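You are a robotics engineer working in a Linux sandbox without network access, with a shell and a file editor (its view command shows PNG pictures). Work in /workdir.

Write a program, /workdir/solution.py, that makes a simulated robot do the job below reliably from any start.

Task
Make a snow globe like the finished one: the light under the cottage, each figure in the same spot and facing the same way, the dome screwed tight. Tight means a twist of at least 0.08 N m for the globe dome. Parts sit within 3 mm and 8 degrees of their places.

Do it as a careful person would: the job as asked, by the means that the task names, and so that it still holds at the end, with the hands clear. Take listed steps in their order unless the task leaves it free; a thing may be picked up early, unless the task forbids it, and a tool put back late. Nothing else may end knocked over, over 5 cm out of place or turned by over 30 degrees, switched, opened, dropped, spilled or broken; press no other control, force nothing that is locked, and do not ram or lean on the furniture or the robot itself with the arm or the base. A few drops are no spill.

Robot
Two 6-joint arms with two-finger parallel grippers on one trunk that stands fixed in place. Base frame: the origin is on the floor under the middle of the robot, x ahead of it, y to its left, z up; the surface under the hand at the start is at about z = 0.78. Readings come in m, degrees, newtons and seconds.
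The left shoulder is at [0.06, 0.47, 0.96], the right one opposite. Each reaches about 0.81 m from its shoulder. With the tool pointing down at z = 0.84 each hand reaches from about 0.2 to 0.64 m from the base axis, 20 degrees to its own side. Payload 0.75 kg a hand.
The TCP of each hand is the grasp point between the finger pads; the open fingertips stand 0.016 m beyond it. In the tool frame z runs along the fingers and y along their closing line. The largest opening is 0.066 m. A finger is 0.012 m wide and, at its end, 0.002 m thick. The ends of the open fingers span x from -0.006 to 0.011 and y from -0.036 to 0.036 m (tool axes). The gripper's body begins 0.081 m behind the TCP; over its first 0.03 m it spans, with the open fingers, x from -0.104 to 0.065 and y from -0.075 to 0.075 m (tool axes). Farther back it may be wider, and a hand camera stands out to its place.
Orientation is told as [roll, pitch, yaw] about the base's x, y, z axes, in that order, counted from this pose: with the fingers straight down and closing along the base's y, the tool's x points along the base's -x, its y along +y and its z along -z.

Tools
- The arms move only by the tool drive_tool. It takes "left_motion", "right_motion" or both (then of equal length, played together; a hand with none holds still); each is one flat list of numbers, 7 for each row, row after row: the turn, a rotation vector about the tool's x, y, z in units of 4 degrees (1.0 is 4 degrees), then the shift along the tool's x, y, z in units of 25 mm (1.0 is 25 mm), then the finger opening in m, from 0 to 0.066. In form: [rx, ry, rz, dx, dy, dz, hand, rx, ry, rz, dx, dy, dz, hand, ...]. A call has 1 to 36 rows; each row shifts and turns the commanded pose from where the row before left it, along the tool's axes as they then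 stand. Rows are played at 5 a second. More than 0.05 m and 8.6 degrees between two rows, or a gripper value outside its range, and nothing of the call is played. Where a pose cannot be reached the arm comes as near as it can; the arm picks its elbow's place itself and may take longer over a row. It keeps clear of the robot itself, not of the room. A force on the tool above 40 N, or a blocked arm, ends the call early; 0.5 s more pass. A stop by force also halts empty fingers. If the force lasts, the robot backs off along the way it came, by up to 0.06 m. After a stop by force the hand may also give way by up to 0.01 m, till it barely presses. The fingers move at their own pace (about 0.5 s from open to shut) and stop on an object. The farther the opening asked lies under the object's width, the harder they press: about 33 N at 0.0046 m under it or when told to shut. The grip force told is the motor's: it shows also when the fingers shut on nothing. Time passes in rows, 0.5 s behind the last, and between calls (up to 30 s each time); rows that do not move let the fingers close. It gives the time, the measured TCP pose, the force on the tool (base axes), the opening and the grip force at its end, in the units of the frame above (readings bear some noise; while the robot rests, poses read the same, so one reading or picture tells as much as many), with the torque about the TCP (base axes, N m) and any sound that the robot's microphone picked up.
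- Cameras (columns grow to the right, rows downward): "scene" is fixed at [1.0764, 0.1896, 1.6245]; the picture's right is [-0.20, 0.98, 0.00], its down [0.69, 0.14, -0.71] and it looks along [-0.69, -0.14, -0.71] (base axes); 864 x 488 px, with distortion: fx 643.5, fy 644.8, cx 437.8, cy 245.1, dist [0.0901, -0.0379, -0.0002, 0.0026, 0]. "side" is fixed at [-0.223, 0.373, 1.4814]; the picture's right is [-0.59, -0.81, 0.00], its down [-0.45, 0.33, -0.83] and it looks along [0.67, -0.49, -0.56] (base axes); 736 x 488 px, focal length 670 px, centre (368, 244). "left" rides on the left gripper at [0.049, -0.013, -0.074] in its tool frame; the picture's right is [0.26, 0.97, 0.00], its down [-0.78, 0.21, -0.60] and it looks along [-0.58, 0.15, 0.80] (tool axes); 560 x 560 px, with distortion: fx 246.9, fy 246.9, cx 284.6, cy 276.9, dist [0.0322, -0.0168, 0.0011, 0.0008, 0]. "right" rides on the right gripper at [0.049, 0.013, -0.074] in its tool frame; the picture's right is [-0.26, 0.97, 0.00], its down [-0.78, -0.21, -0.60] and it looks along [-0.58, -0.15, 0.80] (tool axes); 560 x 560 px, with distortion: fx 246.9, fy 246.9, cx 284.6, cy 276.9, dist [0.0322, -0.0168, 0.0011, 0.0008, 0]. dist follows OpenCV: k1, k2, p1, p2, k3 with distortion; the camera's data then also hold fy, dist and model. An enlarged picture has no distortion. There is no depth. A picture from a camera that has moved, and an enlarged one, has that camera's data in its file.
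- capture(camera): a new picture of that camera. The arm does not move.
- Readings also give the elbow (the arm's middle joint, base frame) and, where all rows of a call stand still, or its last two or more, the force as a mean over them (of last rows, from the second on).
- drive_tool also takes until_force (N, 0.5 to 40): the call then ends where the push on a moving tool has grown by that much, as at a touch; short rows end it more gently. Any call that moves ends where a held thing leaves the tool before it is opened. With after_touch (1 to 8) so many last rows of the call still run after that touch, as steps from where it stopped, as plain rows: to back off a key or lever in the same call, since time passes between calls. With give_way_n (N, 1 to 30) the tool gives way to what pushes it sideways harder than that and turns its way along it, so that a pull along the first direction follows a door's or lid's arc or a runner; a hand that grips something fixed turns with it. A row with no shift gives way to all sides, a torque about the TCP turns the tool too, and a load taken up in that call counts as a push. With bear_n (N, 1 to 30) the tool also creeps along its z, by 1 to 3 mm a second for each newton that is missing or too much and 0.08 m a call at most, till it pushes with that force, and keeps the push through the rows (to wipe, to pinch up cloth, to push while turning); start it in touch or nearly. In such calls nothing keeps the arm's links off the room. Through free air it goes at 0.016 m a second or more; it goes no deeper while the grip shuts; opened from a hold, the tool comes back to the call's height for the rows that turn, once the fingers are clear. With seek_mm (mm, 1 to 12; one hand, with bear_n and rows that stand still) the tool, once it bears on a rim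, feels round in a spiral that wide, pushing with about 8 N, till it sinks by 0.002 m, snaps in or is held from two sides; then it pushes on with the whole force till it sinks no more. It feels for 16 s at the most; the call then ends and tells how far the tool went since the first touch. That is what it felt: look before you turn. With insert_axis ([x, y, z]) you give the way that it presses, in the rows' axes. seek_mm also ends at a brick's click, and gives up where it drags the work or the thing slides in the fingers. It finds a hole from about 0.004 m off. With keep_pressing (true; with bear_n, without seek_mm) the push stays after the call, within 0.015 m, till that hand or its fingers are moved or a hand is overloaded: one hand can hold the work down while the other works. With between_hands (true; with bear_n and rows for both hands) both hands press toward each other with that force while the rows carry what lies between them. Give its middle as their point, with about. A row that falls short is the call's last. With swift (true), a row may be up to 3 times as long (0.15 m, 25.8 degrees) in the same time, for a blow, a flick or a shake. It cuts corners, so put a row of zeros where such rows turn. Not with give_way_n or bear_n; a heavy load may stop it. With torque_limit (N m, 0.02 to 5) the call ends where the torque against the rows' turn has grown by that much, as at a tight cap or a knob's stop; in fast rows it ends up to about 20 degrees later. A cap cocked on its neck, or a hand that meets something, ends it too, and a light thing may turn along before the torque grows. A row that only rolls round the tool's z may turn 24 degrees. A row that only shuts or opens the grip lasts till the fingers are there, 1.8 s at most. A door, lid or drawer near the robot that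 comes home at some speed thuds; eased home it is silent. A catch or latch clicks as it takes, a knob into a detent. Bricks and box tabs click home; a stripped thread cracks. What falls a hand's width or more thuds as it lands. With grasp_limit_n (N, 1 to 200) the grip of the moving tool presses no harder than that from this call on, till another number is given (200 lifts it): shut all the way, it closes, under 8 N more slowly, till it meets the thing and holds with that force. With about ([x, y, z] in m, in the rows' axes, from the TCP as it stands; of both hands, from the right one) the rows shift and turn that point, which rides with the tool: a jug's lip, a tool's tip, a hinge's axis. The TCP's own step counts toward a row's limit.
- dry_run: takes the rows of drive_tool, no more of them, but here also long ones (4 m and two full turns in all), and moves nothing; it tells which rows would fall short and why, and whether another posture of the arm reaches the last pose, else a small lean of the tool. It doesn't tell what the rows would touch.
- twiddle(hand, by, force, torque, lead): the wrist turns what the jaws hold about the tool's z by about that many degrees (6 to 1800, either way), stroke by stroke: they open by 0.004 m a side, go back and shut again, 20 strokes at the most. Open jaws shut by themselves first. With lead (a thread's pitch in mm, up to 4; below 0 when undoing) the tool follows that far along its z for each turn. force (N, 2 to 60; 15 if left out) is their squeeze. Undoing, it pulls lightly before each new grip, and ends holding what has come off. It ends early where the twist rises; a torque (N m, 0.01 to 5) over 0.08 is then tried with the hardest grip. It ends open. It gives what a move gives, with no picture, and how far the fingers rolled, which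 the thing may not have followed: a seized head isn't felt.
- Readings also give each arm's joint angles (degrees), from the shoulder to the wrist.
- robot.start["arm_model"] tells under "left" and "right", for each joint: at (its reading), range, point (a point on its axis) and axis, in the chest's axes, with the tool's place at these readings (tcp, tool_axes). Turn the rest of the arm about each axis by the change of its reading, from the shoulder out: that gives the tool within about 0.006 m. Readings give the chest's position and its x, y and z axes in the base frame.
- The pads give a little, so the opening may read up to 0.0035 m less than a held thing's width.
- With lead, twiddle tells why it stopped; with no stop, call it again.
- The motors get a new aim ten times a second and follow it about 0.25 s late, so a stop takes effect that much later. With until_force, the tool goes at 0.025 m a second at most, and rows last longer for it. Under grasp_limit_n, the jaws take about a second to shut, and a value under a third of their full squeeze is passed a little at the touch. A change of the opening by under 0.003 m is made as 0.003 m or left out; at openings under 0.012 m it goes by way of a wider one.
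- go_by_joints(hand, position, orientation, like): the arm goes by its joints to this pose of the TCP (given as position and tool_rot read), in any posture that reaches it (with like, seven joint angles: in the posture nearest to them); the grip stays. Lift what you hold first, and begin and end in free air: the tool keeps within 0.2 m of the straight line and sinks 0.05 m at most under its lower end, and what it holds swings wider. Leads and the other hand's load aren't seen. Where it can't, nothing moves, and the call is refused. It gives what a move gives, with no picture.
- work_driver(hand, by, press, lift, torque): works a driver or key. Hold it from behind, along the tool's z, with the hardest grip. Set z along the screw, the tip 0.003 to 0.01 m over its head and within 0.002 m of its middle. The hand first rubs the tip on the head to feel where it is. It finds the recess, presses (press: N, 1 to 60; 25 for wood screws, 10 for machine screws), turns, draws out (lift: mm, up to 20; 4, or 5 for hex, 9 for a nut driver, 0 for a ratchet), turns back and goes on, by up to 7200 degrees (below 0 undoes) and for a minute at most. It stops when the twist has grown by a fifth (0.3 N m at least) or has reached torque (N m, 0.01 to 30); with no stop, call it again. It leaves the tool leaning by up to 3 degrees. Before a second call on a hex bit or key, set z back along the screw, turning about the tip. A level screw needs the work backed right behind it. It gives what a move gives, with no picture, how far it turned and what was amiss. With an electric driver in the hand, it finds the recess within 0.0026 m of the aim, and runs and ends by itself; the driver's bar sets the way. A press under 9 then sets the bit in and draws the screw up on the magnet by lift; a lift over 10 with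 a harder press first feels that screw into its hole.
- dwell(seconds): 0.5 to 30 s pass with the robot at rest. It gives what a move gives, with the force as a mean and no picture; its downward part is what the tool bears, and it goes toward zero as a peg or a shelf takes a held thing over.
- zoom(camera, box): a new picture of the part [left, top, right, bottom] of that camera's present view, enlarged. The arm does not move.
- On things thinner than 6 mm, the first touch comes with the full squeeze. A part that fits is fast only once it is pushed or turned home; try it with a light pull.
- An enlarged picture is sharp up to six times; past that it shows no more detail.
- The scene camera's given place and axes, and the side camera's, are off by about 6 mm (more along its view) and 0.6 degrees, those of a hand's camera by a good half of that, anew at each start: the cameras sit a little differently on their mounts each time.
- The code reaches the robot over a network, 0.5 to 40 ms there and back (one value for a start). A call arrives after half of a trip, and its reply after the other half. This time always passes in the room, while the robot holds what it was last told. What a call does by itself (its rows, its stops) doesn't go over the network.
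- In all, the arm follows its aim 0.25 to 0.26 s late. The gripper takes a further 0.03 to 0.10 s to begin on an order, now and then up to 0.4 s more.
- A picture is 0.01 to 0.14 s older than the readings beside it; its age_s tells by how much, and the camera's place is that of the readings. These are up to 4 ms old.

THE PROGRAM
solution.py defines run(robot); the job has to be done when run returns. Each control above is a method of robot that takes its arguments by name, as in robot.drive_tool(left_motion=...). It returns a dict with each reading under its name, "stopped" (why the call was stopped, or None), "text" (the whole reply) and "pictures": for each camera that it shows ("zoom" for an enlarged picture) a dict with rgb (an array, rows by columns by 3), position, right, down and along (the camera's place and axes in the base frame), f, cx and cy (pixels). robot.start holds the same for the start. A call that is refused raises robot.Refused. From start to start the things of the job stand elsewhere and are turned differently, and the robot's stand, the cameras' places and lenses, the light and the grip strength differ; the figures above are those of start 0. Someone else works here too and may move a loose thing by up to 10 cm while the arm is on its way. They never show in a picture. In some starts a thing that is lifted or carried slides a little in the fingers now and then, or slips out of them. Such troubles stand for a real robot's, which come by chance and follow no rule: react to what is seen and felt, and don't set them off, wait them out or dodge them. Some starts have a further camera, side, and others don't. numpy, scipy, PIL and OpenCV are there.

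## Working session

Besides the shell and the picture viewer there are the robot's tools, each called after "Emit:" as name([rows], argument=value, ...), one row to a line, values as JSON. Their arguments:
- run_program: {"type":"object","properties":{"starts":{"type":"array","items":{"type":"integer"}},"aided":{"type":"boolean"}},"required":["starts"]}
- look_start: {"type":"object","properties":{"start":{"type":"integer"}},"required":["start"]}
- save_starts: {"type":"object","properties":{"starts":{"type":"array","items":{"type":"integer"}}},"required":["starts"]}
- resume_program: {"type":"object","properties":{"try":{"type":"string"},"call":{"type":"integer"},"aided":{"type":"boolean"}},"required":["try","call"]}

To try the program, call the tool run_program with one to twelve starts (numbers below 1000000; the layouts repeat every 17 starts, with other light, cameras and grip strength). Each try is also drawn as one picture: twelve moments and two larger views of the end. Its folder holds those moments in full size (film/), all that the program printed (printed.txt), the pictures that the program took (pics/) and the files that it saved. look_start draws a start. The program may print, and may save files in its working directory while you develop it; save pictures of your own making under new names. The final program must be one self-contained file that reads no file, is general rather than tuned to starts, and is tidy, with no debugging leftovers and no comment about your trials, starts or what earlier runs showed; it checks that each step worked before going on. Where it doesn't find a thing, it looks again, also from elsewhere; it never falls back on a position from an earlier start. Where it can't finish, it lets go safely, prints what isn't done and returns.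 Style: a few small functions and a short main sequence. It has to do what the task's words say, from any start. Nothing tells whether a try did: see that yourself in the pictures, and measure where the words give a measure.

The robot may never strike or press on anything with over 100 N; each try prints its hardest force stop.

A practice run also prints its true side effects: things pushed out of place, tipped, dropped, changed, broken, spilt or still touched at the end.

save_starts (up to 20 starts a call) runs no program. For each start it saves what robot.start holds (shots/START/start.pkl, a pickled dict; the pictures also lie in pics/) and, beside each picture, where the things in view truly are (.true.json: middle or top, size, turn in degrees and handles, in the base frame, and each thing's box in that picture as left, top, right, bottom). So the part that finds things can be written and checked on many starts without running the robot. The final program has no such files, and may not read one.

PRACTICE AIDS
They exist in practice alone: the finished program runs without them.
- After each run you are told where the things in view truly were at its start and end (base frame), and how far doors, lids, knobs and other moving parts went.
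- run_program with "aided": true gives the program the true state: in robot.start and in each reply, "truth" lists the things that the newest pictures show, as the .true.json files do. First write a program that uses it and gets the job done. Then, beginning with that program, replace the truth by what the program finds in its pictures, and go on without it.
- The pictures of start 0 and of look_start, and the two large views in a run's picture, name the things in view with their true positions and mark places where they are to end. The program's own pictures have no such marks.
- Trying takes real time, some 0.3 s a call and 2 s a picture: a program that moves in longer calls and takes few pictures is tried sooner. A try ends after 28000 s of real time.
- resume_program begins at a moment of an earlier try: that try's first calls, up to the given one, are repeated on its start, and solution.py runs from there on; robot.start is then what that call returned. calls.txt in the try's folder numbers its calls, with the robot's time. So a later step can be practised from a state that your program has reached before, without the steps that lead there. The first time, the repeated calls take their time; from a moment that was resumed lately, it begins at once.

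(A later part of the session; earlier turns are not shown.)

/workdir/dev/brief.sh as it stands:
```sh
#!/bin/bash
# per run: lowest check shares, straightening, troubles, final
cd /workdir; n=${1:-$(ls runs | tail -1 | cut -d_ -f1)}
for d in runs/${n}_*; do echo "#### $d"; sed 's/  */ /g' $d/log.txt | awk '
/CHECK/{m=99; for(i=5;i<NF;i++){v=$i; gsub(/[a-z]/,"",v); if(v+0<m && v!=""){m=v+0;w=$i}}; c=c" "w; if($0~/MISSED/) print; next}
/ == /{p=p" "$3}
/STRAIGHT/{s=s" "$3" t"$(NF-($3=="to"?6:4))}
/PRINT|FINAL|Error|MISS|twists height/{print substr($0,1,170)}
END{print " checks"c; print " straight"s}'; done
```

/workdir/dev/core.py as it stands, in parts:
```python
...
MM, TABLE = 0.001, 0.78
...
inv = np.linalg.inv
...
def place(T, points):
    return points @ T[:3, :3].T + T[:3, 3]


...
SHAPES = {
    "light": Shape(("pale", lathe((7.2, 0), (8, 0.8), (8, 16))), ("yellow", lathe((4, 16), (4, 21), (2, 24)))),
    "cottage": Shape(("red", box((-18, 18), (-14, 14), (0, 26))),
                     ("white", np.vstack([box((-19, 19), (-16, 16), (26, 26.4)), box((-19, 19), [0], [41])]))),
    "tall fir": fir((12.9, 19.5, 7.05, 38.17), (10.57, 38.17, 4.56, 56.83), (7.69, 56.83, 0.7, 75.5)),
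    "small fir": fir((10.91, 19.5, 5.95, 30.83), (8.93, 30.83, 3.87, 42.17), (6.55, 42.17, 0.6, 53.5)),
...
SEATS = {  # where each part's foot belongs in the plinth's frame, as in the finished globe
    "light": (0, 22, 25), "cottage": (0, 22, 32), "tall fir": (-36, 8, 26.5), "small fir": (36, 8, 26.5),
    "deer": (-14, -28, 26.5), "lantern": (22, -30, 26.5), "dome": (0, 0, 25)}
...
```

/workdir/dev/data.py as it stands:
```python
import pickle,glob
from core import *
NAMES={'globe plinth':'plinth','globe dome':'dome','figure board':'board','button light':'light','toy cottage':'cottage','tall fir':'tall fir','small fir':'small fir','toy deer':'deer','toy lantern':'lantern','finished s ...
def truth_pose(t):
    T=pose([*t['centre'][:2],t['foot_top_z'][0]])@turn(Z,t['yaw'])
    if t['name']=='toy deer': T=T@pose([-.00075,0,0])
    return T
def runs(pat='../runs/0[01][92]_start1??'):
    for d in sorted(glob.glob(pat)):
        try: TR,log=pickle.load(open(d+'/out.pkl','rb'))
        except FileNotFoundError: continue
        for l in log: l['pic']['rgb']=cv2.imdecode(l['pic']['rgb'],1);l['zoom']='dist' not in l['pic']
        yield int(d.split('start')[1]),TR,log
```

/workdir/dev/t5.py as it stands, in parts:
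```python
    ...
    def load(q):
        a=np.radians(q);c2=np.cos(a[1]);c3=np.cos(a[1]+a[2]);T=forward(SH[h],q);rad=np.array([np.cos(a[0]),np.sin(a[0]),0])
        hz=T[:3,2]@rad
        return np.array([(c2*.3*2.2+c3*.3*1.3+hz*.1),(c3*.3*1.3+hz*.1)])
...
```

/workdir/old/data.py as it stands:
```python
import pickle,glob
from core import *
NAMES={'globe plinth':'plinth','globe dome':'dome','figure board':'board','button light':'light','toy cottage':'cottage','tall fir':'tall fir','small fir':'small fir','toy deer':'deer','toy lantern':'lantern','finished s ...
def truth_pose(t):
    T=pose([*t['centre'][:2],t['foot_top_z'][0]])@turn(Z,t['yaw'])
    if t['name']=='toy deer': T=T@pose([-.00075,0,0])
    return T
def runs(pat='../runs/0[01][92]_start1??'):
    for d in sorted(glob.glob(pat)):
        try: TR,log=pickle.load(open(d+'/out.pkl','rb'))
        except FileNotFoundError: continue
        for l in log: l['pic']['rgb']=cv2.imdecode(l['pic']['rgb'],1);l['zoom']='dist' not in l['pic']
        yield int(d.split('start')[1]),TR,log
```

Emit:
run_program(starts=[311,49,33,32], aided=true)

```text
start 311: the program ran to its end; ended at 930 s after 572 calls; force stops 0; side effects: none; picture: runs/075_start311/film.png
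truly, at the start (base frame, m): globe plinth middle [0.477, -0.115, 0.798], turned 102.0 degrees; button light middle [0.316, -0.174, 0.792], turned 172.0 degrees; toy cottage middle [0.497, 0.074, 0.8], turned -76.0 degrees; tall fir middle [0.336, -0.048, 0.818], turned -103.0 degrees; small fir middle [0.464, 0.205, 0.807], turned 8.0 degrees; toy deer middle [0.343, 0.081, 0.81], turned -85.0 degrees; toy lantern middle [0.408, 0.143, 0.819], turned -85.0 degrees; globe dome middle [0.362, -0.274, 0.85], turned -89.0 degrees; figure board middle [0.378, 0.085, 0.788], turned -85.0 degrees; clear wrapper middle [0.637, 0.022, 0.785], its own corners [[0.603, 0.026, 0.78], [0.611, 0.002, 0.78], [0.67, 0.025, 0.78], [0.665, 0.039, 0.781]], 72% lying open
truly, at the end (base frame, m): globe plinth middle [0.475, -0.115, 0.798], turned 103.0 degrees; button light middle [0.454, -0.12, 0.817], turned -166.0 degrees; toy cottage middle [0.454, -0.12, 0.832], turned 103.0 degrees; tall fir middle [0.476, -0.152, 0.844], turned -108.0 degrees; small fir middle [0.459, -0.082, 0.833], turned 62.0 degrees; toy deer middle [0.505, -0.121, 0.83], turned 103.0 degrees; toy lantern middle [0.499, -0.087, 0.839], turned -13.0 degrees; globe dome middle [0.475, -0.115, 0.876], turned 1.0 degrees; finished snow globe middle [0.456, -0.433, 0.863], turned -76.0 degrees; soft dusting brush middle [0.574, -0.36, 0.785], turned -87.0 degrees; paper hat cutout middle [0.626, 0.428, 0.781], turned 101.0 degrees; foam tape roll middle [0.649, 0.51, 0.785], turned -90.0 degrees; flat paintbrush middle [0.609, -0.35, 0.785], turned -82.0 degrees
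The snow globe is finished.

start 49: the program ran to its end; ended at 1003 s after 524 calls; force stops 0; side effects: none; picture: runs/075_start49/film.png
truly, at the start (base frame, m): globe plinth middle [0.383, -0.142, 0.798], turned -91.0 degrees; button light middle [0.261, 0.12, 0.792], turned 39.0 degrees; toy cottage middle [0.313, 0.229, 0.795], turned 1.0 degrees; tall fir middle [0.463, 0.027, 0.818], turned -100.0 degrees; small fir middle [0.27, -0.05, 0.807], turned 103.0 degrees; toy deer middle [0.319, 0.07, 0.81], turned -92.0 degrees; toy lantern middle [0.391, 0.123, 0.819], turned -92.0 degrees; globe dome middle [0.368, -0.324, 0.85], turned 132.0 degrees; figure board middle [0.354, 0.069, 0.788], turned -92.0 degrees; clear wrapper middle [0.587, -0.028, 0.785], its own corners [[0.553, -0.024, 0.78], [0.561, -0.049, 0.78], [0.62, -0.025, 0.78], [0.615, -0.011, 0.781]], 72% lying open; fox card middle [0.579, 0.277, 0.781], turned -48.0 degrees; frosted paper sprig middle [0.604, 0.301, 0.78], turned 45.0 degrees; paper deer cutout middle [0.627, 0.282, 0.781], turned 23.0 degrees; fine paintbrush middle [0.65, -0.05, 0.783], turned 23.0 degrees; paper hat cutout middle [0.576, 0.378, 0.781], turned 101.0 degrees; finished snow globe middle [0.38, -0.497, 0.863], turned -87.0 degrees
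truly, at the end (base frame, m): globe plinth middle [0.385, -0.141, 0.798], turned -88.0 degrees; button light middle [0.409, -0.139, 0.819], turned -48.0 degrees; toy cottage middle [0.407, -0.14, 0.832], turned -88.0 degrees; tall fir middle [0.392, -0.105, 0.844], turned 167.0 degrees; small fir middle [0.394, -0.176, 0.833], turned 135.0 degrees; toy deer middle [0.357, -0.128, 0.83], turned -88.0 degrees; toy lantern middle [0.356, -0.163, 0.839], turned -40.0 degrees; globe dome middle [0.385, -0.141, 0.876], turned 49.0 degrees; finished snow globe middle [0.38, -0.497, 0.863], turned -87.0 degrees; soft dusting brush middle [0.524, -0.41, 0.785], turned -87.0 degrees; foam tape roll middle [0.599, 0.459, 0.785], turned -90.0 degrees; greeting card middle [0.58, 0.63, 0.78], turned -84.0 degrees; flat paintbrush middle [0.559, -0.4, 0.785], turned -82.0 degrees; paper hat cutout middle [0.576, 0.378, 0.781], turned 101.0 degrees; paper baubles cutout middle [0.627, 0.357, 0.782], turned -131.0 degrees; paper poinsettia middle [0.646, 0.389, 0.781], turned -1.0 degrees
The snow globe is finished.

start 33: the program ran to its end; ended at 1279 s after 651 calls; force stops 0; side effects: none; picture: runs/075_start33/film.png
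truly, at the start (base frame, m): globe plinth middle [0.337, -0.065, 0.798], turned 102.0 degrees; button light middle [0.409, 0.109, 0.792], turned -25.0 degrees; toy cottage middle [0.276, 0.155, 0.795], turned -171.0 degrees; tall fir middle [0.5, 0.066, 0.818], turned -114.0 degrees; small fir middle [0.263, 0.264, 0.807], turned 59.0 degrees; toy deer middle [0.325, 0.202, 0.81], turned -90.0 degrees; toy lantern middle [0.395, 0.258, 0.819], turned -90.0 degrees; globe dome middle [0.351, -0.227, 0.85], turned -96.0 degrees; figure board middle [0.36, 0.203, 0.788], turned -90.0 degrees; fox card middle [0.579, 0.377, 0.781], turned -48.0 degrees; paper hat cutout middle [0.576, 0.478, 0.781], turned 101.0 degrees; frosted paper sprig middle [0.604, 0.401, 0.78], turned 45.0 degrees; plywood sledge shape middle [0.611, 0.492, 0.783], turned 70.0 degrees; clear wrapper middle [0.587, 0.072, 0.785], its own corners [[0.553, 0.076, 0.78], [0.561, 0.051, 0.78], [0.62, 0.075, 0.78], [0.615, 0.089, 0.781]], 72% lying open; paper deer cutout middle [0.627, 0.382, 0.781], turned 23.0 degrees; paper baubles cutout middle [0.627, 0.457, 0.782], turned -131.0 degrees
truly, at the end (base frame, m): globe plinth middle [0.338, -0.062, 0.798], turned 95.0 degrees; button light middle [0.316, -0.064, 0.817], turned 173.0 degrees; toy cottage middle [0.316, -0.065, 0.832], turned 95.0 degrees; tall fir middle [0.333, -0.099, 0.844], turned -86.0 degrees; small fir middle [0.327, -0.027, 0.833], turned 141.0 degrees; toy deer middle [0.367, -0.074, 0.83], turned 95.0 degrees; toy lantern middle [0.366, -0.038, 0.839], turned 34.0 degrees; globe dome middle [0.338, -0.062, 0.876], turned -175.0 degrees; finished snow globe middle [0.344, -0.396, 0.863], turned -105.0 degrees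; paper hat cutout middle [0.576, 0.478, 0.781], turned 101.0 degrees; foam tape roll middle [0.599, 0.559, 0.785], turned -90.0 degrees; plywood sledge shape middle [0.611, 0.492, 0.783], turned 70.0 degrees; paper poinsettia middle [0.614, 0.495, 0.78], turned 63.0 degrees; fox card middle [0.579, 0.377, 0.781], turned -48.0 degrees; soft dusting brush middle [0.524, -0.31, 0.785], turned -87.0 degrees; paper baubles cutout middle [0.627, 0.457, 0.782], turned -131.0 degrees
Trying again: the cottage is not where it was
Trying again: out of place again: lantern
The snow globe is finished.

start 32: the program ran to its end; ended at 1098 s after 655 calls; force stops 0; side effects: none; picture: runs/075_start32/film.png
truly, at the start (base frame, m): globe plinth middle [0.383, -0.142, 0.798], turned -91.0 degrees; button light middle [0.261, 0.12, 0.792], turned 39.0 degrees; toy cottage middle [0.313, 0.229, 0.795], turned 1.0 degrees; tall fir middle [0.463, 0.027, 0.818], turned -100.0 degrees; small fir middle [0.27, -0.05, 0.807], turned 103.0 degrees; toy deer middle [0.319, 0.07, 0.81], turned -92.0 degrees; toy lantern middle [0.391, 0.123, 0.819], turned -92.0 degrees; globe dome middle [0.368, -0.324, 0.85], turned 132.0 degrees; figure board middle [0.354, 0.069, 0.788], turned -92.0 degrees; clear wrapper middle [0.587, -0.028, 0.785], its own corners [[0.553, -0.024, 0.78], [0.561, -0.049, 0.78], [0.62, -0.025, 0.78], [0.615, -0.011, 0.781]], 72% lying open; paste spatula middle [0.676, -0.106, 0.787], turned -147.0 degrees; small sorting dish middle [0.625, -0.29, 0.793], turned -90.0 degrees; fox card middle [0.579, 0.277, 0.781], turned -48.0 degrees; soft dusting brush middle [0.524, -0.41, 0.785], turned -87.0 degrees; flat paintbrush middle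 [0.559, -0.4, 0.785], turned -82.0 degrees; finished snow globe middle [0.38, -0.497, 0.863], turned -87.0 degrees
truly, at the end (base frame, m): globe plinth middle [0.392, -0.149, 0.798], turned -114.0 degrees; button light middle [0.412, -0.157, 0.817], turned 18.0 degrees; toy cottage middle [0.412, -0.157, 0.832], turned -114.0 degrees; tall fir middle [0.414, -0.119, 0.844], turned 152.0 degrees; small fir middle [0.385, -0.184, 0.833], turned 102.0 degrees; toy deer middle [0.372, -0.125, 0.83], turned -114.0 degrees; toy lantern middle [0.356, -0.156, 0.839], turned -9.0 degrees; globe dome middle [0.392, -0.149, 0.876], turned 42.0 degrees; finished snow globe middle [0.38, -0.497, 0.863], turned -87.0 degrees; soft dusting brush middle [0.524, -0.41, 0.785], turned -87.0 degrees; foam tape roll middle [0.599, 0.459, 0.785], turned -90.0 degrees; greeting card middle [0.58, 0.63, 0.78], turned -84.0 degrees; flat paintbrush middle [0.559, -0.4, 0.785], turned -82.0 degrees; paper hat cutout middle [0.576, 0.378, 0.781], turned 101.0 degrees; plywood sledge shape middle [0.611, 0.392, 0.783], turned 70.0 degrees; paper poinsettia middle [0.614, 0.395, 0.78], turned 63.0 degrees
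The snow globe is finished.
```

```bash
cd /workdir; dev/brief.sh 075 2>&1 | cut -c1-220 | tail -50; grep -h prepared runs/075*/log.txt | sed 's/  */ /g'; grep -h " board " runs/075*/log.txt | awk '{print $4}' | tr '\n' ' '
```

```text
#### runs/075_start311
 919 twists height 1.5
 926 PRINT The snow globe is finished.
 926 FINAL lig ok cot ok tal ok sma ok dee ok lan ok dom ok plinth [0.475, -0.115] 103.0
 checks lig79 lig80 lig80 cot82 cot81 dee76 dee76 dee76 dee74 dee74 tal40
 straight from t1 to t1
#### runs/075_start32
 1087 twists height 0.7
 1095 PRINT The snow globe is finished.
 1095 FINAL lig ok cot ok tal ok sma ok dee ok lan ok dom ok plinth [0.392, -0.149] -114.0
 checks lig77 lig77 lig77 lig77 lig77 cot71 cot71 dee77 dee78 dee77 dee72 sma42
 straight from t1 to t1
#### runs/075_start33
 352 PRINT Trying again: the cottage is not where it was
 734 v86 CHECK 0.52 cot87 dee79 sma82 lan3 MISSED {'lantern'} 1s
 746 v89 CHECK 0.61 cot83 dee76 sma79 lan8 MISSED {'lantern'} 1s
 746 PRINT Trying again: out of place again: lantern
 1268 twists height -0.0
 1275 PRINT The snow globe is finished.
 1275 FINAL lig ok cot ok tal ok sma ok dee ok lan ok dom ok plinth [0.338, -0.062] 95.0
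 checks lig81 lig81 lig81 lig81 lig81 lig81 cot92 dee80 dee79 MISSED MISSED dee80 dee80 dee78 dee70 tal46
 straight from t1 to t1
#### runs/075_start49
 992 twists height -0.0
 999 PRINT The snow globe is finished.
 999 FINAL lig BAD [-1.2 2.1 2.0] yaw 40 tilt 37 cot ok tal ok sma ok dee ok lan ok dom ok plinth [0.385, -0.141] -88.0
 checks lig86 lig85 lig85 lig85 lig84 cot57 cot58 cot70 cot70 dee71 dee60 dee45
 straight from t3 to t1
 40 prepared right cam [ 3.3 0.6 -1.2] off [ 0.0 0.1 0.0 -0.8 -0.4 -0.1] sh [15.3 -1.5 0.0]
 120 prepared left cam [-2.5 0.9 -1.9] off [ 0.0 -0.1 -0.2 -1.6 -3.3 -0.1] sh [ 7.5 -2.6 0.0]
 42 prepared right cam [ 4.8 -2.1 -5.1] off [ 0.0 -0.0 -0.1 -0.1 -3.5 0.0] sh [-13.9 -4.9 0.0]
 146 prepared left cam [-0.2 -0.1 4.1] off [ 0.3 0.1 0.1 -0.4 0.1 -0.0] sh [4.2 4.2 0.0]
 44 prepared left cam [ 8.2 -0.3 -7.5] off [-0.0 0.1 0.1 -0.3 1.2 -0.0] sh [28.7 0.4 0.0]
 323 prepared right cam [-1.9 -3.4 1.8] off [ 0.0 0.0 -0.0 1.4 -1.5 0.1] sh [20.9 2.6 0.0]
 383 prepared right cam [-1.9 -3.8 1.6] off [ 0.0 0.0 -0.0 1.5 -1.4 0.1] sh [21.0 2.9 0.0]
 746 prepared right cam [-1.6 -3.6 1.8] off [ 0.0 -0.0 -0.1 1.2 -1.2 0.1] sh [19.3 5.0 0.0]
 43 prepared right cam [ 1.7 -3.4 0.8] off [-0.0 -0.0 -0.1 -0.2 -3.5 -0.0] sh [-4.8 10.2 0.0]
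 141 prepared left cam [ 6.3 -0.5 -10.3] off [0.0 0.1 0.1 0.5 1.4 0.0] sh [14.9 1.8 0.0]
0.91 0.96 0.75 0.47 0.81 0.80 0.81 0.78 
```

```bash
cd /workdir; sed 's/  */ /g' runs/075_start33/log.txt | grep -n -B32 -A26 "out of place again" | cut -c1-230
```

```text
102- 594 gap 20.6 F 32.9 miss [ 1.4 -0.5 -0.1] trim [ 0.6 -0.2 1.0]
103- 606 v69 plinth 0.59 shift [0.5 4.8] held 0.60 moved 1.7,0.8 rel [ 3.4 -4.5 82.8] tilt [-0.4 1.0] Fz -1.2 miss [ 1.4 -0.5 -0.1] then [ 59.9 -287.3 109.1]
104- 610 v70 plinth 0.58 shift [-0.2 -0.4] held 0.60 moved 0.6,0.7 rel [ 0.7 1.1 43.0] tilt [-1.0 -0.6] Fz 5.5 miss [-0.7 0.3 -2.0] then [0.0 0.0 0.0]
105- 616 v71 plinth 0.59 shift [-0.1 -0.4] held 0.62 moved 1.0,0.6 rel [ 0.4 0.8 15.0] tilt [-0.0 -0.4] Fz 5.2 miss [-0.7 0.1 -0.1] then [0.0 0.0 0.0]
106- 634 v72 plinth 0.58 shift [ 0.1 -0.1] held 0.58 moved 0.9,0.6 rel [-0.5 -0.5 8.2] tilt [-1.1 0.1] Fz 10.5 miss [ 0.4 -0.1 0.2] then [ 0.3 -0.7 -4.9]
107- 637 v73 plinth 0.57 shift [-0.1 0.5] held 0.60 moved 0.3,0.4 rel [-0.1 -0.3 0.6] tilt [-1.6 0.1] Fz 12.8 miss [ 0.4 -0.1 0.2] then [ -0.0 -0.9 -12.9]
108- 642 before letting go TRUE rel [-1.1 0.1 -0.3] yaw 47 tilt 2 pl [0.337, -0.064] 100.0
109- 642 after TRUE rel [-1.1 0.1 -0.3] yaw 47 tilt 0 pl [0.337, -0.064] 100.0
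110- 643 v74 plinth 0.57 shift [ 0.6 -0.1] [ 0.0 0.0 0.0 -0.0 -0.0 -0.0]
111- 646 v75 SEAT small fir 0.68 [-0.3 -0.3 0.2] tilt 0.2 yaw 0.0
112- 646 CP 321 survey
113- 652 v76 CHECK 0.63 cot86 dee79 sma83 1s
114- 652 == lantern left lean [30.0 30.0] w 0.014 from [0.414, 0.258, 0.786] to seat 0.2s
115- 659 v77 lantern 0.67 shift [-4.5 -6.8] [ 0.0 0.0 -0.4 0.4 0.3 -0.5]
116- 664 v78 lantern 0.44 shift [0.0 0.4] [ 0.0 0.0 0.7 0.1 -0.1 -0.4]
117- 674 gap 12.4 F 33.3 miss [-0.9 -1.3 -0.7] trim [ 4.8 -0.9 3.1]
118- 685 v79 plinth 0.66 shift [3.9 6.6] held 0.66 moved 0.7,0.7 rel [ 9.4 -4.3 80.4] tilt [-0.6 0.4] Fz -2.9 miss [-0.9 -1.3 -0.7] then [ -29.4 -285.6 100.3]
119- 692 v80 plinth 0.56 shift [-0.3 -0.0] held 0.68 moved 0.5,1.0 rel [-0.0 -0.2 39.5] tilt [-0.2 -1.0] Fz 4.2 miss [ 1.1 -0.2 -5.4] then [0.0 0.0 0.0]
120- 698 v81 plinth 0.53 shift [ 0.1 -0.2] held 0.69 moved 0.4,1.0 rel [ 0.6 1.4 13.5] tilt [-1.6 -0.8] Fz 3.0 miss [-1.2 0.0 -2.2] then [0.0 0.0 0.0]
121- 715 v82 plinth 0.52 shift [-0.1 0.4] held 0.74 moved 0.4,0.7 rel [-0.7 -0.5 8.2] tilt [-1.0 -1.3] Fz 7.7 miss [ 1.3 -0.3 1.6] then [-0.2 -1.1 -6.1]
122- 718 v83 plinth 0.47 shift [-0.7 0.2] held 0.74 moved 0.3,0.8 rel [-0.4 -0.1 -0.0] tilt [-1.5 -1.3] Fz 9.2 miss [ 1.3 -0.3 1.6] then [ 0.7 -1.4 -14.1]
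123- 724 before letting go TRUE rel [-1.3 -2.1 -0.3] yaw 163 tilt 2 pl [0.337, -0.065] 100.0
124- 724 after TRUE rel [ 0.4 -0.9 -0.3] yaw 165 tilt 0 pl [0.337, -0.065] 99.0
125- 725 v84 plinth 0.53 shift [-0.2 0.1] [ 0.0 0.0 0.0 0.1 -0.0 -0.6]
126- 728 v85 SEAT lantern 0.78 [-0.1 0.0 -0.0] tilt 0.2 yaw -0.1
127- 728 CP 364 survey
128- 734 v86 CHECK 0.52 cot87 dee79 sma82 lan3 MISSED {'lantern'} 1s
129- 746 fingers [ 1.6 3.7 -1.5] 0.68 [ 1.8 3.6 -1.8] 0.70 [ 1.6 3.4 -2.0] 0.76 rival 0.61
130- 746 v87 plinth 0.62 shift [19.1 5.3] [ 0.0 0.0 0.1 -0.1 -0.0 1.3]
131- 746 v88 plinth 0.61 shift [ 0.2 -0.3] [ 0.0 0.0 -0.1 -0.0 -0.0 -0.1]
132- 746 prepared right cam [-1.6 -3.6 1.8] off [ 0.0 -0.0 -0.1 1.2 -1.2 0.1] sh [19.3 5.0 0.0]
133- 746 v89 CHECK 0.61 cot83 dee76 sma79 lan8 MISSED {'lantern'} 1s
134: 746 PRINT Trying again: out of place again: lantern
135- 746 CP 377 survey
136- 764 SURVEY v90 lan 72 0.526,-0.121,7 tilt90
137- 764 v91 CHECK 0.62 cot88 dee80 sma82 1s
138- 764 == lantern right lean [10.0 10.0] w 0.014 from [0.526, -0.121, 0.787] to [0.29, 0.029, 0.787] 1.3s
139- 775 v92 lantern 0.68 shift [-5.1 -0.7] [ 0.0 0.0 -1.1 -0.5 0.2 -0.7]
140- 784 v93 lantern 0.69 shift [ 0.8 -1.5] [ 0.0 0.0 0.7 -0.2 0.1 0.1]
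141- 796 gap 12.2 F 33.3 miss [-1.0 0.7 -0.9] trim [1.8 2.3 4.7]
142- 823 before letting go TRUE rel [ 92.6 50.3 -52.2] yaw 37 tilt 90 pl [0.337, -0.065] 99.0
143- 823 after TRUE rel [ 91.6 50.5 -52.2] yaw 36 tilt 90 pl [0.337, -0.065] 99.0
144- 826 CP 411 survey
145- 832 SURVEY v94 lan 64 0.299,0.026,7 tilt90
146- 832 v95 CHECK 0.62 cot88 dee80 sma83 1s
147- 832 == lantern left lean [-40.0 50.0] w 0.014 from [0.299, 0.026, 0.787] to seat 1.5s
148- 846 v96 lantern 0.70 shift [ 2.7 -0.8] [ 0.0 0.0 0.5 0.1 -0.1 -0.5]
149- 855 v97 lantern 0.69 shift [ 0.9 -0.3] [ 0.0 0.0 0.0 0.1 -0.0 -0.0]
150- 864 gap 12.4 F 32.9 miss [-0.8 -0.0 -0.8] trim [ 2.9 -3.8 5.1]
151- 879 v98 plinth 0.71 shift [-4.0 1.6] held 0.60 moved 2.4,2.2 rel [ 3.1 3.9 81.5] tilt [0.9 0.8] Fz 0.9 miss [-0.8 -0.0 -0.8] then [ 71.3 -68.9 118.3]
152- 886 v99 plinth 0.64 shift [ 0.2 -0.2] held 0.57 moved 0.8,1.2 rel [-0.6 1.1 43.0] tilt [-1.6 -0.2] Fz 4.1 miss [-1.1 -1.5 -1.9] then [0.0 0.0 0.0]
153- 893 v100 plinth 0.49 shift [ 0.5 -0.0] held 0.60 moved 0.4,0.2 rel [-0.6 0.5 17.4] tilt [-0.6 -0.5] Fz 5.0 miss [-0.5 -0.7 2.1] then [0.0 0.0 0.0]
154- 910 v101 plinth 0.48 shift [-0.3 -0.3] held 0.59 moved 0.8,0.4 rel [-0.4 -1.8 9.4] tilt [-1.2 -0.6] Fz 7.4 miss [ 1.6 -0.2 2.0] then [ 0.5 -0.7 -5.2]
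155- 915 v102 plinth 0.49 shift [0.1 0.1] held 0.58 moved 1.6,2.4 rel [-3.1 -2.3 17.6] tilt [ 0.2 -2.5] Fz 3.1 miss [ 1.9 -1.5 2.2] then [0.0 0.0 0.0]
156- 924 v103 plinth 0.46 shift [ 0.1 -0.3] held 0.56 moved 0.4,1.2 rel [0.2 0.4 3.9] tilt [-2.0 -0.2] Fz 4.2 miss [ 0.0 -0.2 1.1] then [ 0.1 -0.2 -9.9]
157- 926 v104 plinth 0.39 shift [-0.2 0.1] held 0.47 moved 0.9,1.0 rel [ 0.5 -0.1 0.5] tilt [-3.1 0.0] Fz 9.7 miss [ 0.0 -0.2 1.1] then [ 0.6 -1.0 -13.3]
158- 932 before letting go TRUE rel [-1.1 -1.1 0.7] yaw -61 tilt 3 pl [0.337, -0.065] 100.0
159- 932 after TRUE rel [-0.4 0.3 -0.3] yaw -60 tilt 0 pl [0.338, -0.065] 99.0
160- 933 v105 plinth 0.53 shift [-0.5 0.1] [ 0.0 0.0 -0.0 0.1 -0.0 0.1]
```

```bash
cd /workdir; sed 's/  */ /g' runs/075_start49/log.txt | awk '/== light/{p=1} p{print} /== deer/{exit}' | cut -c1-240
```

```text
 9 == light right lean [30.0 30.0] w 0.016 from [0.269, 0.123, 0.78] to seat 0.2s
 43 fingers [-1.9 3.2 -0.7] 0.65 [-1.7 3.4 -1.1] 0.70 [-1.7 3.5 -0.8] 0.76 rival 0.6
 43 v11 plinth 0.71 shift [-4.2 10.2] [ 0.0 0.0 0.4 -0.1 0.4 -3.4]
 43 v12 plinth 0.68 shift [-0.6 -0.1] [ 0.0 0.0 -0.6 -0.0 0.1 -0.0]
 43 prepared right cam [ 1.7 -3.4 0.8] off [-0.0 -0.0 -0.1 -0.2 -3.5 -0.0] sh [-4.8 10.2 0.0]
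 43 CP 29 survey
 54 == light right lean [20.0 20.0] w 0.016 from [0.269, 0.123, 0.78] to seat 0.3s
 62 v13 light 0.94 shift [-3.2 -5.5] [ 0.0 0.0 -0.1 0.3 -0.6 -0.0]
 70 v14 light 0.90 shift [-0.2 -0.4] [ 0.0 0.0 -0.8 0.1 -0.2 -1.1]
 73 gap 14.3 F 33.2 miss [ 0.4 -0.1 0.9] trim [0.0 3.2 7.5]
 84 v15 plinth 0.75 shift [2.9 1.2] held 0.59 moved 0.8,0.2 rel [ 2.0 0.7 79.0] tilt [-0.4 0.2] Fz -3.1 miss [ 0.4 -0.1 0.9] then [ 141.1 -262.7 105.3]
 90 v16 plinth 0.78 shift [0.7 1.0] held 0.46 moved 0.3,0.5 rel [-0.8 0.8 46.6] tilt [-0.4 0.4] Fz 6.0 miss [0.6 0.2 1.6] then [0.0 0.0 0.0]
 96 v17 plinth 0.83 shift [0.5 0.3] held 0.48 moved 0.3,0.4 rel [ 0.6 0.3 13.2] tilt [0.1 0.3] Fz 6.1 miss [ 0.3 -0.7 0.3] then [0.0 0.0 0.0]
 113 v18 plinth 0.81 shift [0.3 0.1] held 0.31 moved 0.3,0.5 rel [-0.6 -0.3 0.6] tilt [0.2 0.3] Fz 5.6 miss [-0.8 1.2 0.4] then [ 0.4 -0.4 -9.9]
 114 v19 plinth 0.80 shift [0.1 0.0] held 0.34 moved 0.4,0.4 rel [-0.6 -0.1 -0.1] tilt [0.1 0.4] Fz 13.6 miss [-0.8 1.2 0.4] then [ 0.6 -0.5 -10.5]
 119 before letting go TRUE rel [ 0.0 0.0 -0.0] yaw 82 tilt 1 pl [0.382, -0.142] -90.0
 119 after TRUE rel [ 0.0 0.0 -0.0] yaw 82 tilt 0 pl [0.382, -0.142] -90.0
 120 v20 plinth 0.83 shift [ 0.1 -0.3] [ 0.0 0.0 0.0 -0.0 0.1 -0.0]
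 123 v21 SEAT light 0.64 [-0.5 -0.1 -0.1] tilt 0.7 yaw -0.2
 123 CP 69 survey
 128 v22 CHECK 0.64 lig86 0s
 128 == cottage left lean [-23.0 63.0] w 0.036000000000000004 from [0.319, 0.217, 0.81] to [0.367, 0.238, 0.81] 3.0s
 141 fingers [-6.3 0.4 10.3] 0.61 [-6.1 0.5 10.1] 0.64 [-6.3 0.5 10.8] 0.68 rival 0.62
 141 v23 board 0.81 shift [14.9 1.9] [ 0.0 0.0 -0.5 -0.2 0.3 -1.4]
 141 v24 board 0.78 shift [ 0.0 -0.0] [ 0.0 0.0 -0.1 0.0 0.0 -0.0]
 141 prepared left cam [ 6.3 -0.5 -10.3] off [0.0 0.1 0.1 0.5 1.4 0.0] sh [14.9 1.8 0.0]
 141 CP 81 survey
 149 v25 CHECK 0.65 lig85 0s
 149 == cottage left lean [-23.0 63.0] w 0.036000000000000004 from [0.319, 0.217, 0.81] to [0.365, 0.238, 0.81] 3.1s
 158 v26 cottage 0.89 shift [-0.4 -1.4] [ 0.0 0.0 -0.5 -0.3 0.8 -1.5]
 160 v27 cottage 0.92 shift [-0.1 0.2] [ 0.0 0.0 -0.1 -0.0 0.1 -0.0]
 168 v28 cottage 0.79 shift [-0.7 -1.0] [ 0.0 0.0 -0.1 0.2 -0.1 0.1]
 171 gap 34.7 F 32.7 miss [-0.1 0.7 0.6] trim [ 0.0 -1.8 1.8]
 199 before letting go TRUE rel [-368.0 -60.0 -37.5] yaw 44 tilt 137 pl [0.382, -0.142] -90.0
 199 after TRUE rel [-368.0 -59.0 -37.5] yaw 44 tilt 137 pl [0.382, -0.142] -90.0
 202 CP 106 survey
 208 v29 CHECK 0.64 lig85 0s
 208 == cottage left lean [-17.0 34.0] w 0.038 from [0.365, 0.238, 0.81] to [0.341, 0.213, 0.794] 3.0s
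 218 v30 cottage 0.91 shift [2.2 0.3] [ 0.0 0.0 -0.7 -0.2 0.4 -2.1]
 221 v31 cottage 0.87 shift [0.1 0.0] [ 0.0 0.0 0.1 0.0 0.1 -0.0]
 229 v32 cottage 0.72 shift [-0.1 -0.5] [ 0.0 0.0 0.2 -0.2 0.1 0.1]
 235 gap 36.7 F 32.3 miss [ 0.6 -0.5 -0.7] trim [ 0.6 -2.4 3.0]
 266 before letting go TRUE rel [-368.0 -56.0 -36.5] yaw -135 tilt 85 pl [0.382, -0.142] -90.0
 266 after TRUE rel [-369.0 -56.0 -36.5] yaw -135 tilt 85 pl [0.382, -0.142] -90.0
 268 CP 133 survey
 272 v33 CHECK 0.65 lig85 0s
 272 == cottage left lean [ 56.0 -30.0] w 0.038 from [0.341, 0.213, 0.794] to [0.359, 0.019, 0.796] 3.0s
 283 v34 cottage 0.80 shift [-7.7 2.8] [ 0.0 0.0 -0.6 -1.8 -0.9 0.4]
 285 v35 cottage 0.81 shift [-0.2 -0.0] [ 0.0 0.0 -0.3 -0.1 -0.1 0.1]
 293 v36 cottage 0.49 shift [ 2.2 -0.1] [ 0.0 0.0 -0.7 1.4 -1.2 0.5]
 297 gap 36.7 F 32.9 miss [-0.2 0.1 0.0] trim [-0.3 0.3 1.2]
 330 before letting go TRUE rel [-156.0 -50.0 -15.5] yaw 46 tilt 2 pl [0.382, -0.142] -90.0
 330 after TRUE rel [-156.0 -49.0 -16.5] yaw 46 tilt 0 pl [0.382, -0.142] -90.0
 332 CP 159 survey
 338 v37 CHECK 0.65 lig84 0s
 338 == cottage right lean [10.0 10.0] w 0.038 from [0.359, 0.019, 0.796] to seat 0.7s
 345 v38 cottage 0.97 shift [-8.1 1.8] [ 0.0 0.0 -2.3 -1.4 0.5 -2.1]
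 348 v39 cottage 0.97 shift [-0.5 -0.6] [ 0.0 0.0 0.0 -0.2 0.0 -0.0]
 356 v40 cottage 0.95 shift [ 0.9 -0.3] [ 0.0 0.0 0.5 0.3 -0.3 -0.1]
 366 gap 36.7 F 33.1 miss [ 0.5 0.1 -1.7] trim [1.6 2.4 6.5]
 376 v41 plinth 0.75 shift [ 8.6 -3.7] held 0.93 moved 1.3,0.3 rel [ 2.7 6.3 80.7] tilt [0.4 2.1] yaw 0.4 Fz -0.4 miss [ 0.5 0.1 -1.7] then [ 52.8 -157.6 98.8]
 383 v42 plinth 0.70 shift [ 0.5 -0.5] held 0.93 moved 0.4,0.2 rel [-0.8 0.2 47.5] tilt [-0.1 -0.1] yaw -0.1 Fz 5.5 miss [0.2 0.4 2.4] then [0.0 0.0 0.0]
 386 v43 plinth 0.74 shift [-0.0 0.5] held 0.88 moved 0.2,0.1 rel [-0.9 -0.5 11.1] tilt [-0.4 -0.5] yaw 0.1 Fz 5.5 miss [-0.2 0.4 1.0] then [0.0 0.0 0.0]
 397 v44 plinth 0.74 shift [-0.4 0.3] held 0.86 moved 0.8,1.3 rel [-0.3 -0.4 -0.5] tilt [-0.3 1.4] yaw -0.2 Fz 8.4 miss [-0.2 0.5 -0.0] then [ 0.7 0.0 -8.0]
 399 v45 plinth 0.74 shift [-0.5 -0.1] held 0.87 moved 0.1,0.1 rel [-0.4 -0.3 -0.6] tilt [-0.2 1.3] yaw -0.2 Fz 14.7 miss [-0.2 0.5 -0.0] then [ 0.8 0.4 -8.2]
 404 before letting go TRUE rel [-0.4 -0.0 0.5] yaw 0 tilt 1 pl [0.382, -0.142] -91.0
 404 after TRUE rel [ 0.6 -1.0 -0.5] yaw 0 tilt 0 pl [0.382, -0.142] -91.0
 405 v46 plinth 0.72 shift [ 0.6 -0.4] [ 0.0 0.0 -0.2 0.1 -0.2 -0.1]
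 408 v47 SEAT cottage 0.84 [ 0.1 -0.2 -1.1] tilt 0.9 yaw 0.1
 408 CP 201 survey
 413 v48 CHECK 0.54 cot57 0s
 413 == deer right lean [20.0 20.0] w 0.008 from [0.327, 0.074, 0.786] to seat 0.6s
```

```bash
cd /workdir; ls runs/075_start33 runs/075_start33/film | tr '\n' ' ' | cut -c1-300; echo; ls runs/075_start33/film; grep -n "" runs/075_start33/calls.txt | sed -n 358,372p | cut -c1-260
```

```text
runs/075_start33: calls.txt cp0.pkl cp125.pkl cp151.pkl cp163.pkl cp170.pkl cp190.pkl cp229.pkl cp278.pkl cp29.pkl cp321.pkl cp364.pkl cp377.pkl cp411.pkl cp474.pkl cp515.pkl cp559.pkl cp561.pkl cp647.pkl cp90.pkl dump.pkl film film.png log.txt pics printed.txt solution.py v001_findplinth.jpg v002_f

00_0s.png
01_51s.png
02_130s.png
03_194s.png
04_285s.png
05_396s.png
06_567s.png
07_689s.png
08_806s.png
09_942s.png
10_1254s.png
11_1279s.png
358:358 718.9 s zoom
359:359 720.2 s drive_tool
360:360 721.5 s drive_tool
361:361 723.6 s drive_tool
362:362 724.8 s drive_tool
363:363 724.8 s zoom
364:364 728.2 s drive_tool
365:365 734.3 s drive_tool
366:366 734.3 s capture
367:367 734.6 s zoom
368:368 740.8 s drive_tool
369:369 742.1 s drive_tool
370:370 742.1 s zoom
371:371 744.3 s drive_tool
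372:372 744.4 s zoom
```

```bash
cd /workdir/dev; cat > t65.py <<'E'
import sys,pickle
from core import *
from data import *
for d in sys.argv[1:]:
    holds,lags=pickle.load(open(d+'/dump.pkl','rb'));last=None
    for h in holds:
        t={x['name']:x for x in h['truth'] or []}
        if 'button light' in t and 'globe plinth' in t and 'light' in h['seated']:
            L,p=t['button light'],t['globe plinth'];rel=place(inv(truth_pose(p)),np.array(L['centre']))/MM-SEATS['light']-SHAPES['light'].middle/MM
            k=(L['tilt'],p['tilt'],h['load'])
            if k!=last: print(d[-8:],h['n'],h['load'],'light tilt',L['tilt'],rel.round(1),'pl',p['tilt'],p['centre'],p['yaw'],'cot',t.get('toy cottage',{}).get('tilt'))
            last=k
E
python3 t65.py ../runs/075_start49; sed 's/  */ /g' ../runs/075_start49/log.txt | awk '/== dome/{p=1} p{print}' | cut -c1-200
```

```text
_start49 29 cottage light tilt 0 [ 0.  0. -0.] pl 0 [0.382, -0.142, 0.798] -90.0 cot 138
_start49 51 deer light tilt 0 [-0.4 -1.  -0. ] pl 0 [0.382, -0.142, 0.798] -91.0 cot 0
_start49 61 small fir light tilt 0 [-0.4 -1.  -0. ] pl 0 [0.382, -0.142, 0.798] -91.0 cot 0
_start49 71 lantern light tilt 0 [-0.4 -1.  -0. ] pl 0 [0.382, -0.142, 0.798] -91.0 cot 0
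_start49 84 tall fir light tilt 0 [-0.4 -1.  -0. ] pl 0 [0.382, -0.142, 0.798] -91.0 cot 0
_start49 94 dome light tilt 0 [-1.4 -1.  -0. ] pl 0 [0.382, -0.142, 0.798] -91.0 cot 0
_start49 98 dome light tilt 2 [-1.4 -1.   2. ] pl 2 [0.382, -0.141, 0.799] -91.0 cot 2
_start49 99 dome light tilt 0 [-0.4 -1.  -0. ] pl 0 [0.382, -0.141, 0.798] -91.0 cot 0
_start49 100 dome light tilt 36 [0.6 3.  2. ] pl 0 [0.381, -0.142, 0.798] -91.0 cot 0
 726 == dome right lean [10.0 10.0] w 0.0262 from [0.379, -0.315, 0.78] to seat 0.2s
 732 v92 dome 0.53 shift [-0.4 -2.8] [ 0.0 0.0 2.0 0.4 -0.3 7.4]
 738 v93 dome 0.52 shift [0.9 1.2] [ 0.0 0.0 -0.3 -0.0 0.0 0.2]
 744 gap 24.5 F 33.0 miss [-0.2 0.2 0.5] trim [-0.7 0.0 1.8]
 756 v94 plinth 0.40 shift [0.1 0.3] held 0.50 moved 2.3,0.6 rel [ -1.2 1.8 101.9] tilt [-0.3 -0.2] Fz -8.4 miss [-0.2 0.2 0.5] then [ 16.7 182.1 124.6]
 763 v95 plinth 0.39 shift [ 0.2 -0.3] held 0.55 moved 0.4,0.3 rel [ 0.2 -1.1 87.7] tilt [-0.1 0.3] Fz 3.8 miss [-0.1 0.4 -2.5] then [0.0 0.0 0.0]
 773 v96 plinth 0.41 shift [-0.2 0.6] held 0.55 moved 0.6,0.2 rel [-1.5 -1.7 43.3] tilt [-0.2 0.2] Fz 4.8 miss [-0.7 1.7 -1.1] then [0.0 0.0 0.0]
 779 v97 plinth 0.42 shift [-0.2 0.0] held 0.52 moved 0.3,0.0 rel [ 0.2 -0.8 17.0] tilt [-0.3 0.0] Fz 5.3 miss [-0.1 0.3 -0.5] then [0.0 0.0 0.0]
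 799 v98 plinth 0.34 shift [ 0.2 -0.1] held 0.43 moved 6.9,3.0 rel [ 1.6 2.4 10.0] tilt [1.0 1.8] Fz 15.8 miss [ 2.5 -0.6 -0.2] then [ 3.7 0.9 -2.5]
 807 v99 plinth 0.39 shift [0.3 0.1] held 0.48 moved 1.4,0.6 rel [ 0.6 3.6 18.5] tilt [-0.5 1.4] Fz 5.1 miss [-0.1 0.3 0.0] then [0.0 0.0 0.0]
 826 v100 plinth 0.28 shift [0.4 0.2] held 0.45 moved 5.5,2.5 rel [-0.4 1.5 8.6] tilt [-2.3 1.6] Fz 8.3 miss [1.6 2.5 1.1] then [ 2.9 0.9 -6.8]
 832 v101 plinth 0.34 shift [-1.0 -0.0] held 0.44 moved 2.3,1.0 rel [-1.5 0.9 8.4] tilt [-2.3 1.8] Fz 13.6 miss [1.6 2.5 1.1] then [ 4.5 2.6 -8.1]
 832 STRAIGHT from TRUE rel [-4.0 3.0 8.5] yaw -26 tilt 3 pl [0.382, -0.142] -90.0
 838 v102 plinth 0.36 shift [-0.2 0.3] held 0.41 moved 1.2,0.8 rel [-1.3 1.1 8.6] tilt [-2.1 1.8] Fz 15.8 miss [1.6 2.5 1.1] then [ 3.8 2.1 -8.2]
 843 v103 plinth 0.41 shift [-0.5 0.3] held 0.47 moved 3.9,2.3 rel [-0.0 0.3 7.1] tilt [-0.2 0.0] Fz 13.0 miss [1.6 2.5 1.1] then [ 1.0 -1.1 -10.4]
 843 STRAIGHT to TRUE rel [-1.0 1.0 7.5] yaw -28 tilt 1 pl [0.383, -0.142] -89.0 pltilt 0
 852 before letting go TRUE rel [-1.0 1.0 7.5] yaw -28 tilt 1 pl [0.383, -0.142] -89.0
 852 after TRUE rel [0.0 0.0 6.5] yaw -29 tilt 0 pl [0.384, -0.142] -88.0
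 853 v104 plinth 0.43 shift [-1.1 -0.5] [ 0.0 0.0 -0.3 0.0 -0.1 1.0]
 857 v105 SEAT dome 0.48 [ 0.1 -0.2 7.1] tilt 0.4 yaw 0.6
 857 CP 433 survey
 862 CP 435 screw
 869 v106 dome 0.54 shift [-4.8 -3.3] [ 0.0 0.0 -0.8 0.0 -0.7 -7.3]
 874 v107 dome 0.51 shift [0.6 0.2] [ 0.0 0.0 0.0 -0.0 0.0 0.6]
 882 gap 24.5 F 33.2 miss [-1.6 0.9 0.2] trim [-0.3 -0.0 3.7]
 911 twists 22 3 4 5 8 6 0 5 3 6 2 2 6 1 -1 1 2 2 2 4 3 4 4 4 5 False Fz 19.1 dome 0.878 pl -88.0 [0.384, -0.141]
 925 v108 dome 0.56 shift [-0.2 -0.8] [ 0.0 0.0 -3.5 0.1 0.0 -8.7]
 927 v109 dome 0.54 shift [0.2 0.2] [ 0.0 0.0 0.3 -0.0 -0.1 -0.1]
 934 gap 24.1 F 32.8 miss [ 0.1 -0.5 -1.3] trim [0.2 0.2 6.0]
 960 twists 4 13 6 4 -1 3 4 8 3 6 3 2 4 0 1 5 5 -1 5 9 16 55 True Fz 21.7 dome 0.876 pl -88.0 [0.385, -0.141]
 972 v110 dome 0.56 shift [-0.9 -0.4] [ 0.0 0.0 -3.1 0.1 0.1 -6.2]
 977 v111 dome 0.54 shift [-0.1 0.1] [ 0.0 0.0 0.2 -0.1 -0.1 0.8]
 981 gap 24.8 F 33.1 miss [-0.3 0.3 1.0] trim [0.1 0.8 5.9]
 984 twists 36 True Fz 18.5 dome 0.876 pl -88.0 [0.385, -0.141]
 988 v112 dome 0.59 shift [ 0.2 -0.3] [ 0.0 0.0 -0.2 0.0 0.1 0.1]
 992 twists height -0.0
 992 CP 520 survey
 999 v113 CHECK 0.49 cot70 dee45 sma51 lan55 tal60 3s
 999 PRINT The snow globe is finished.
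 999 FINAL lig BAD [-1.2 2.1 2.0] yaw 40 tilt 37 cot ok tal ok sma ok dee ok lan ok dom ok plinth [0.385, -0.141] -88.0
 999 END
```

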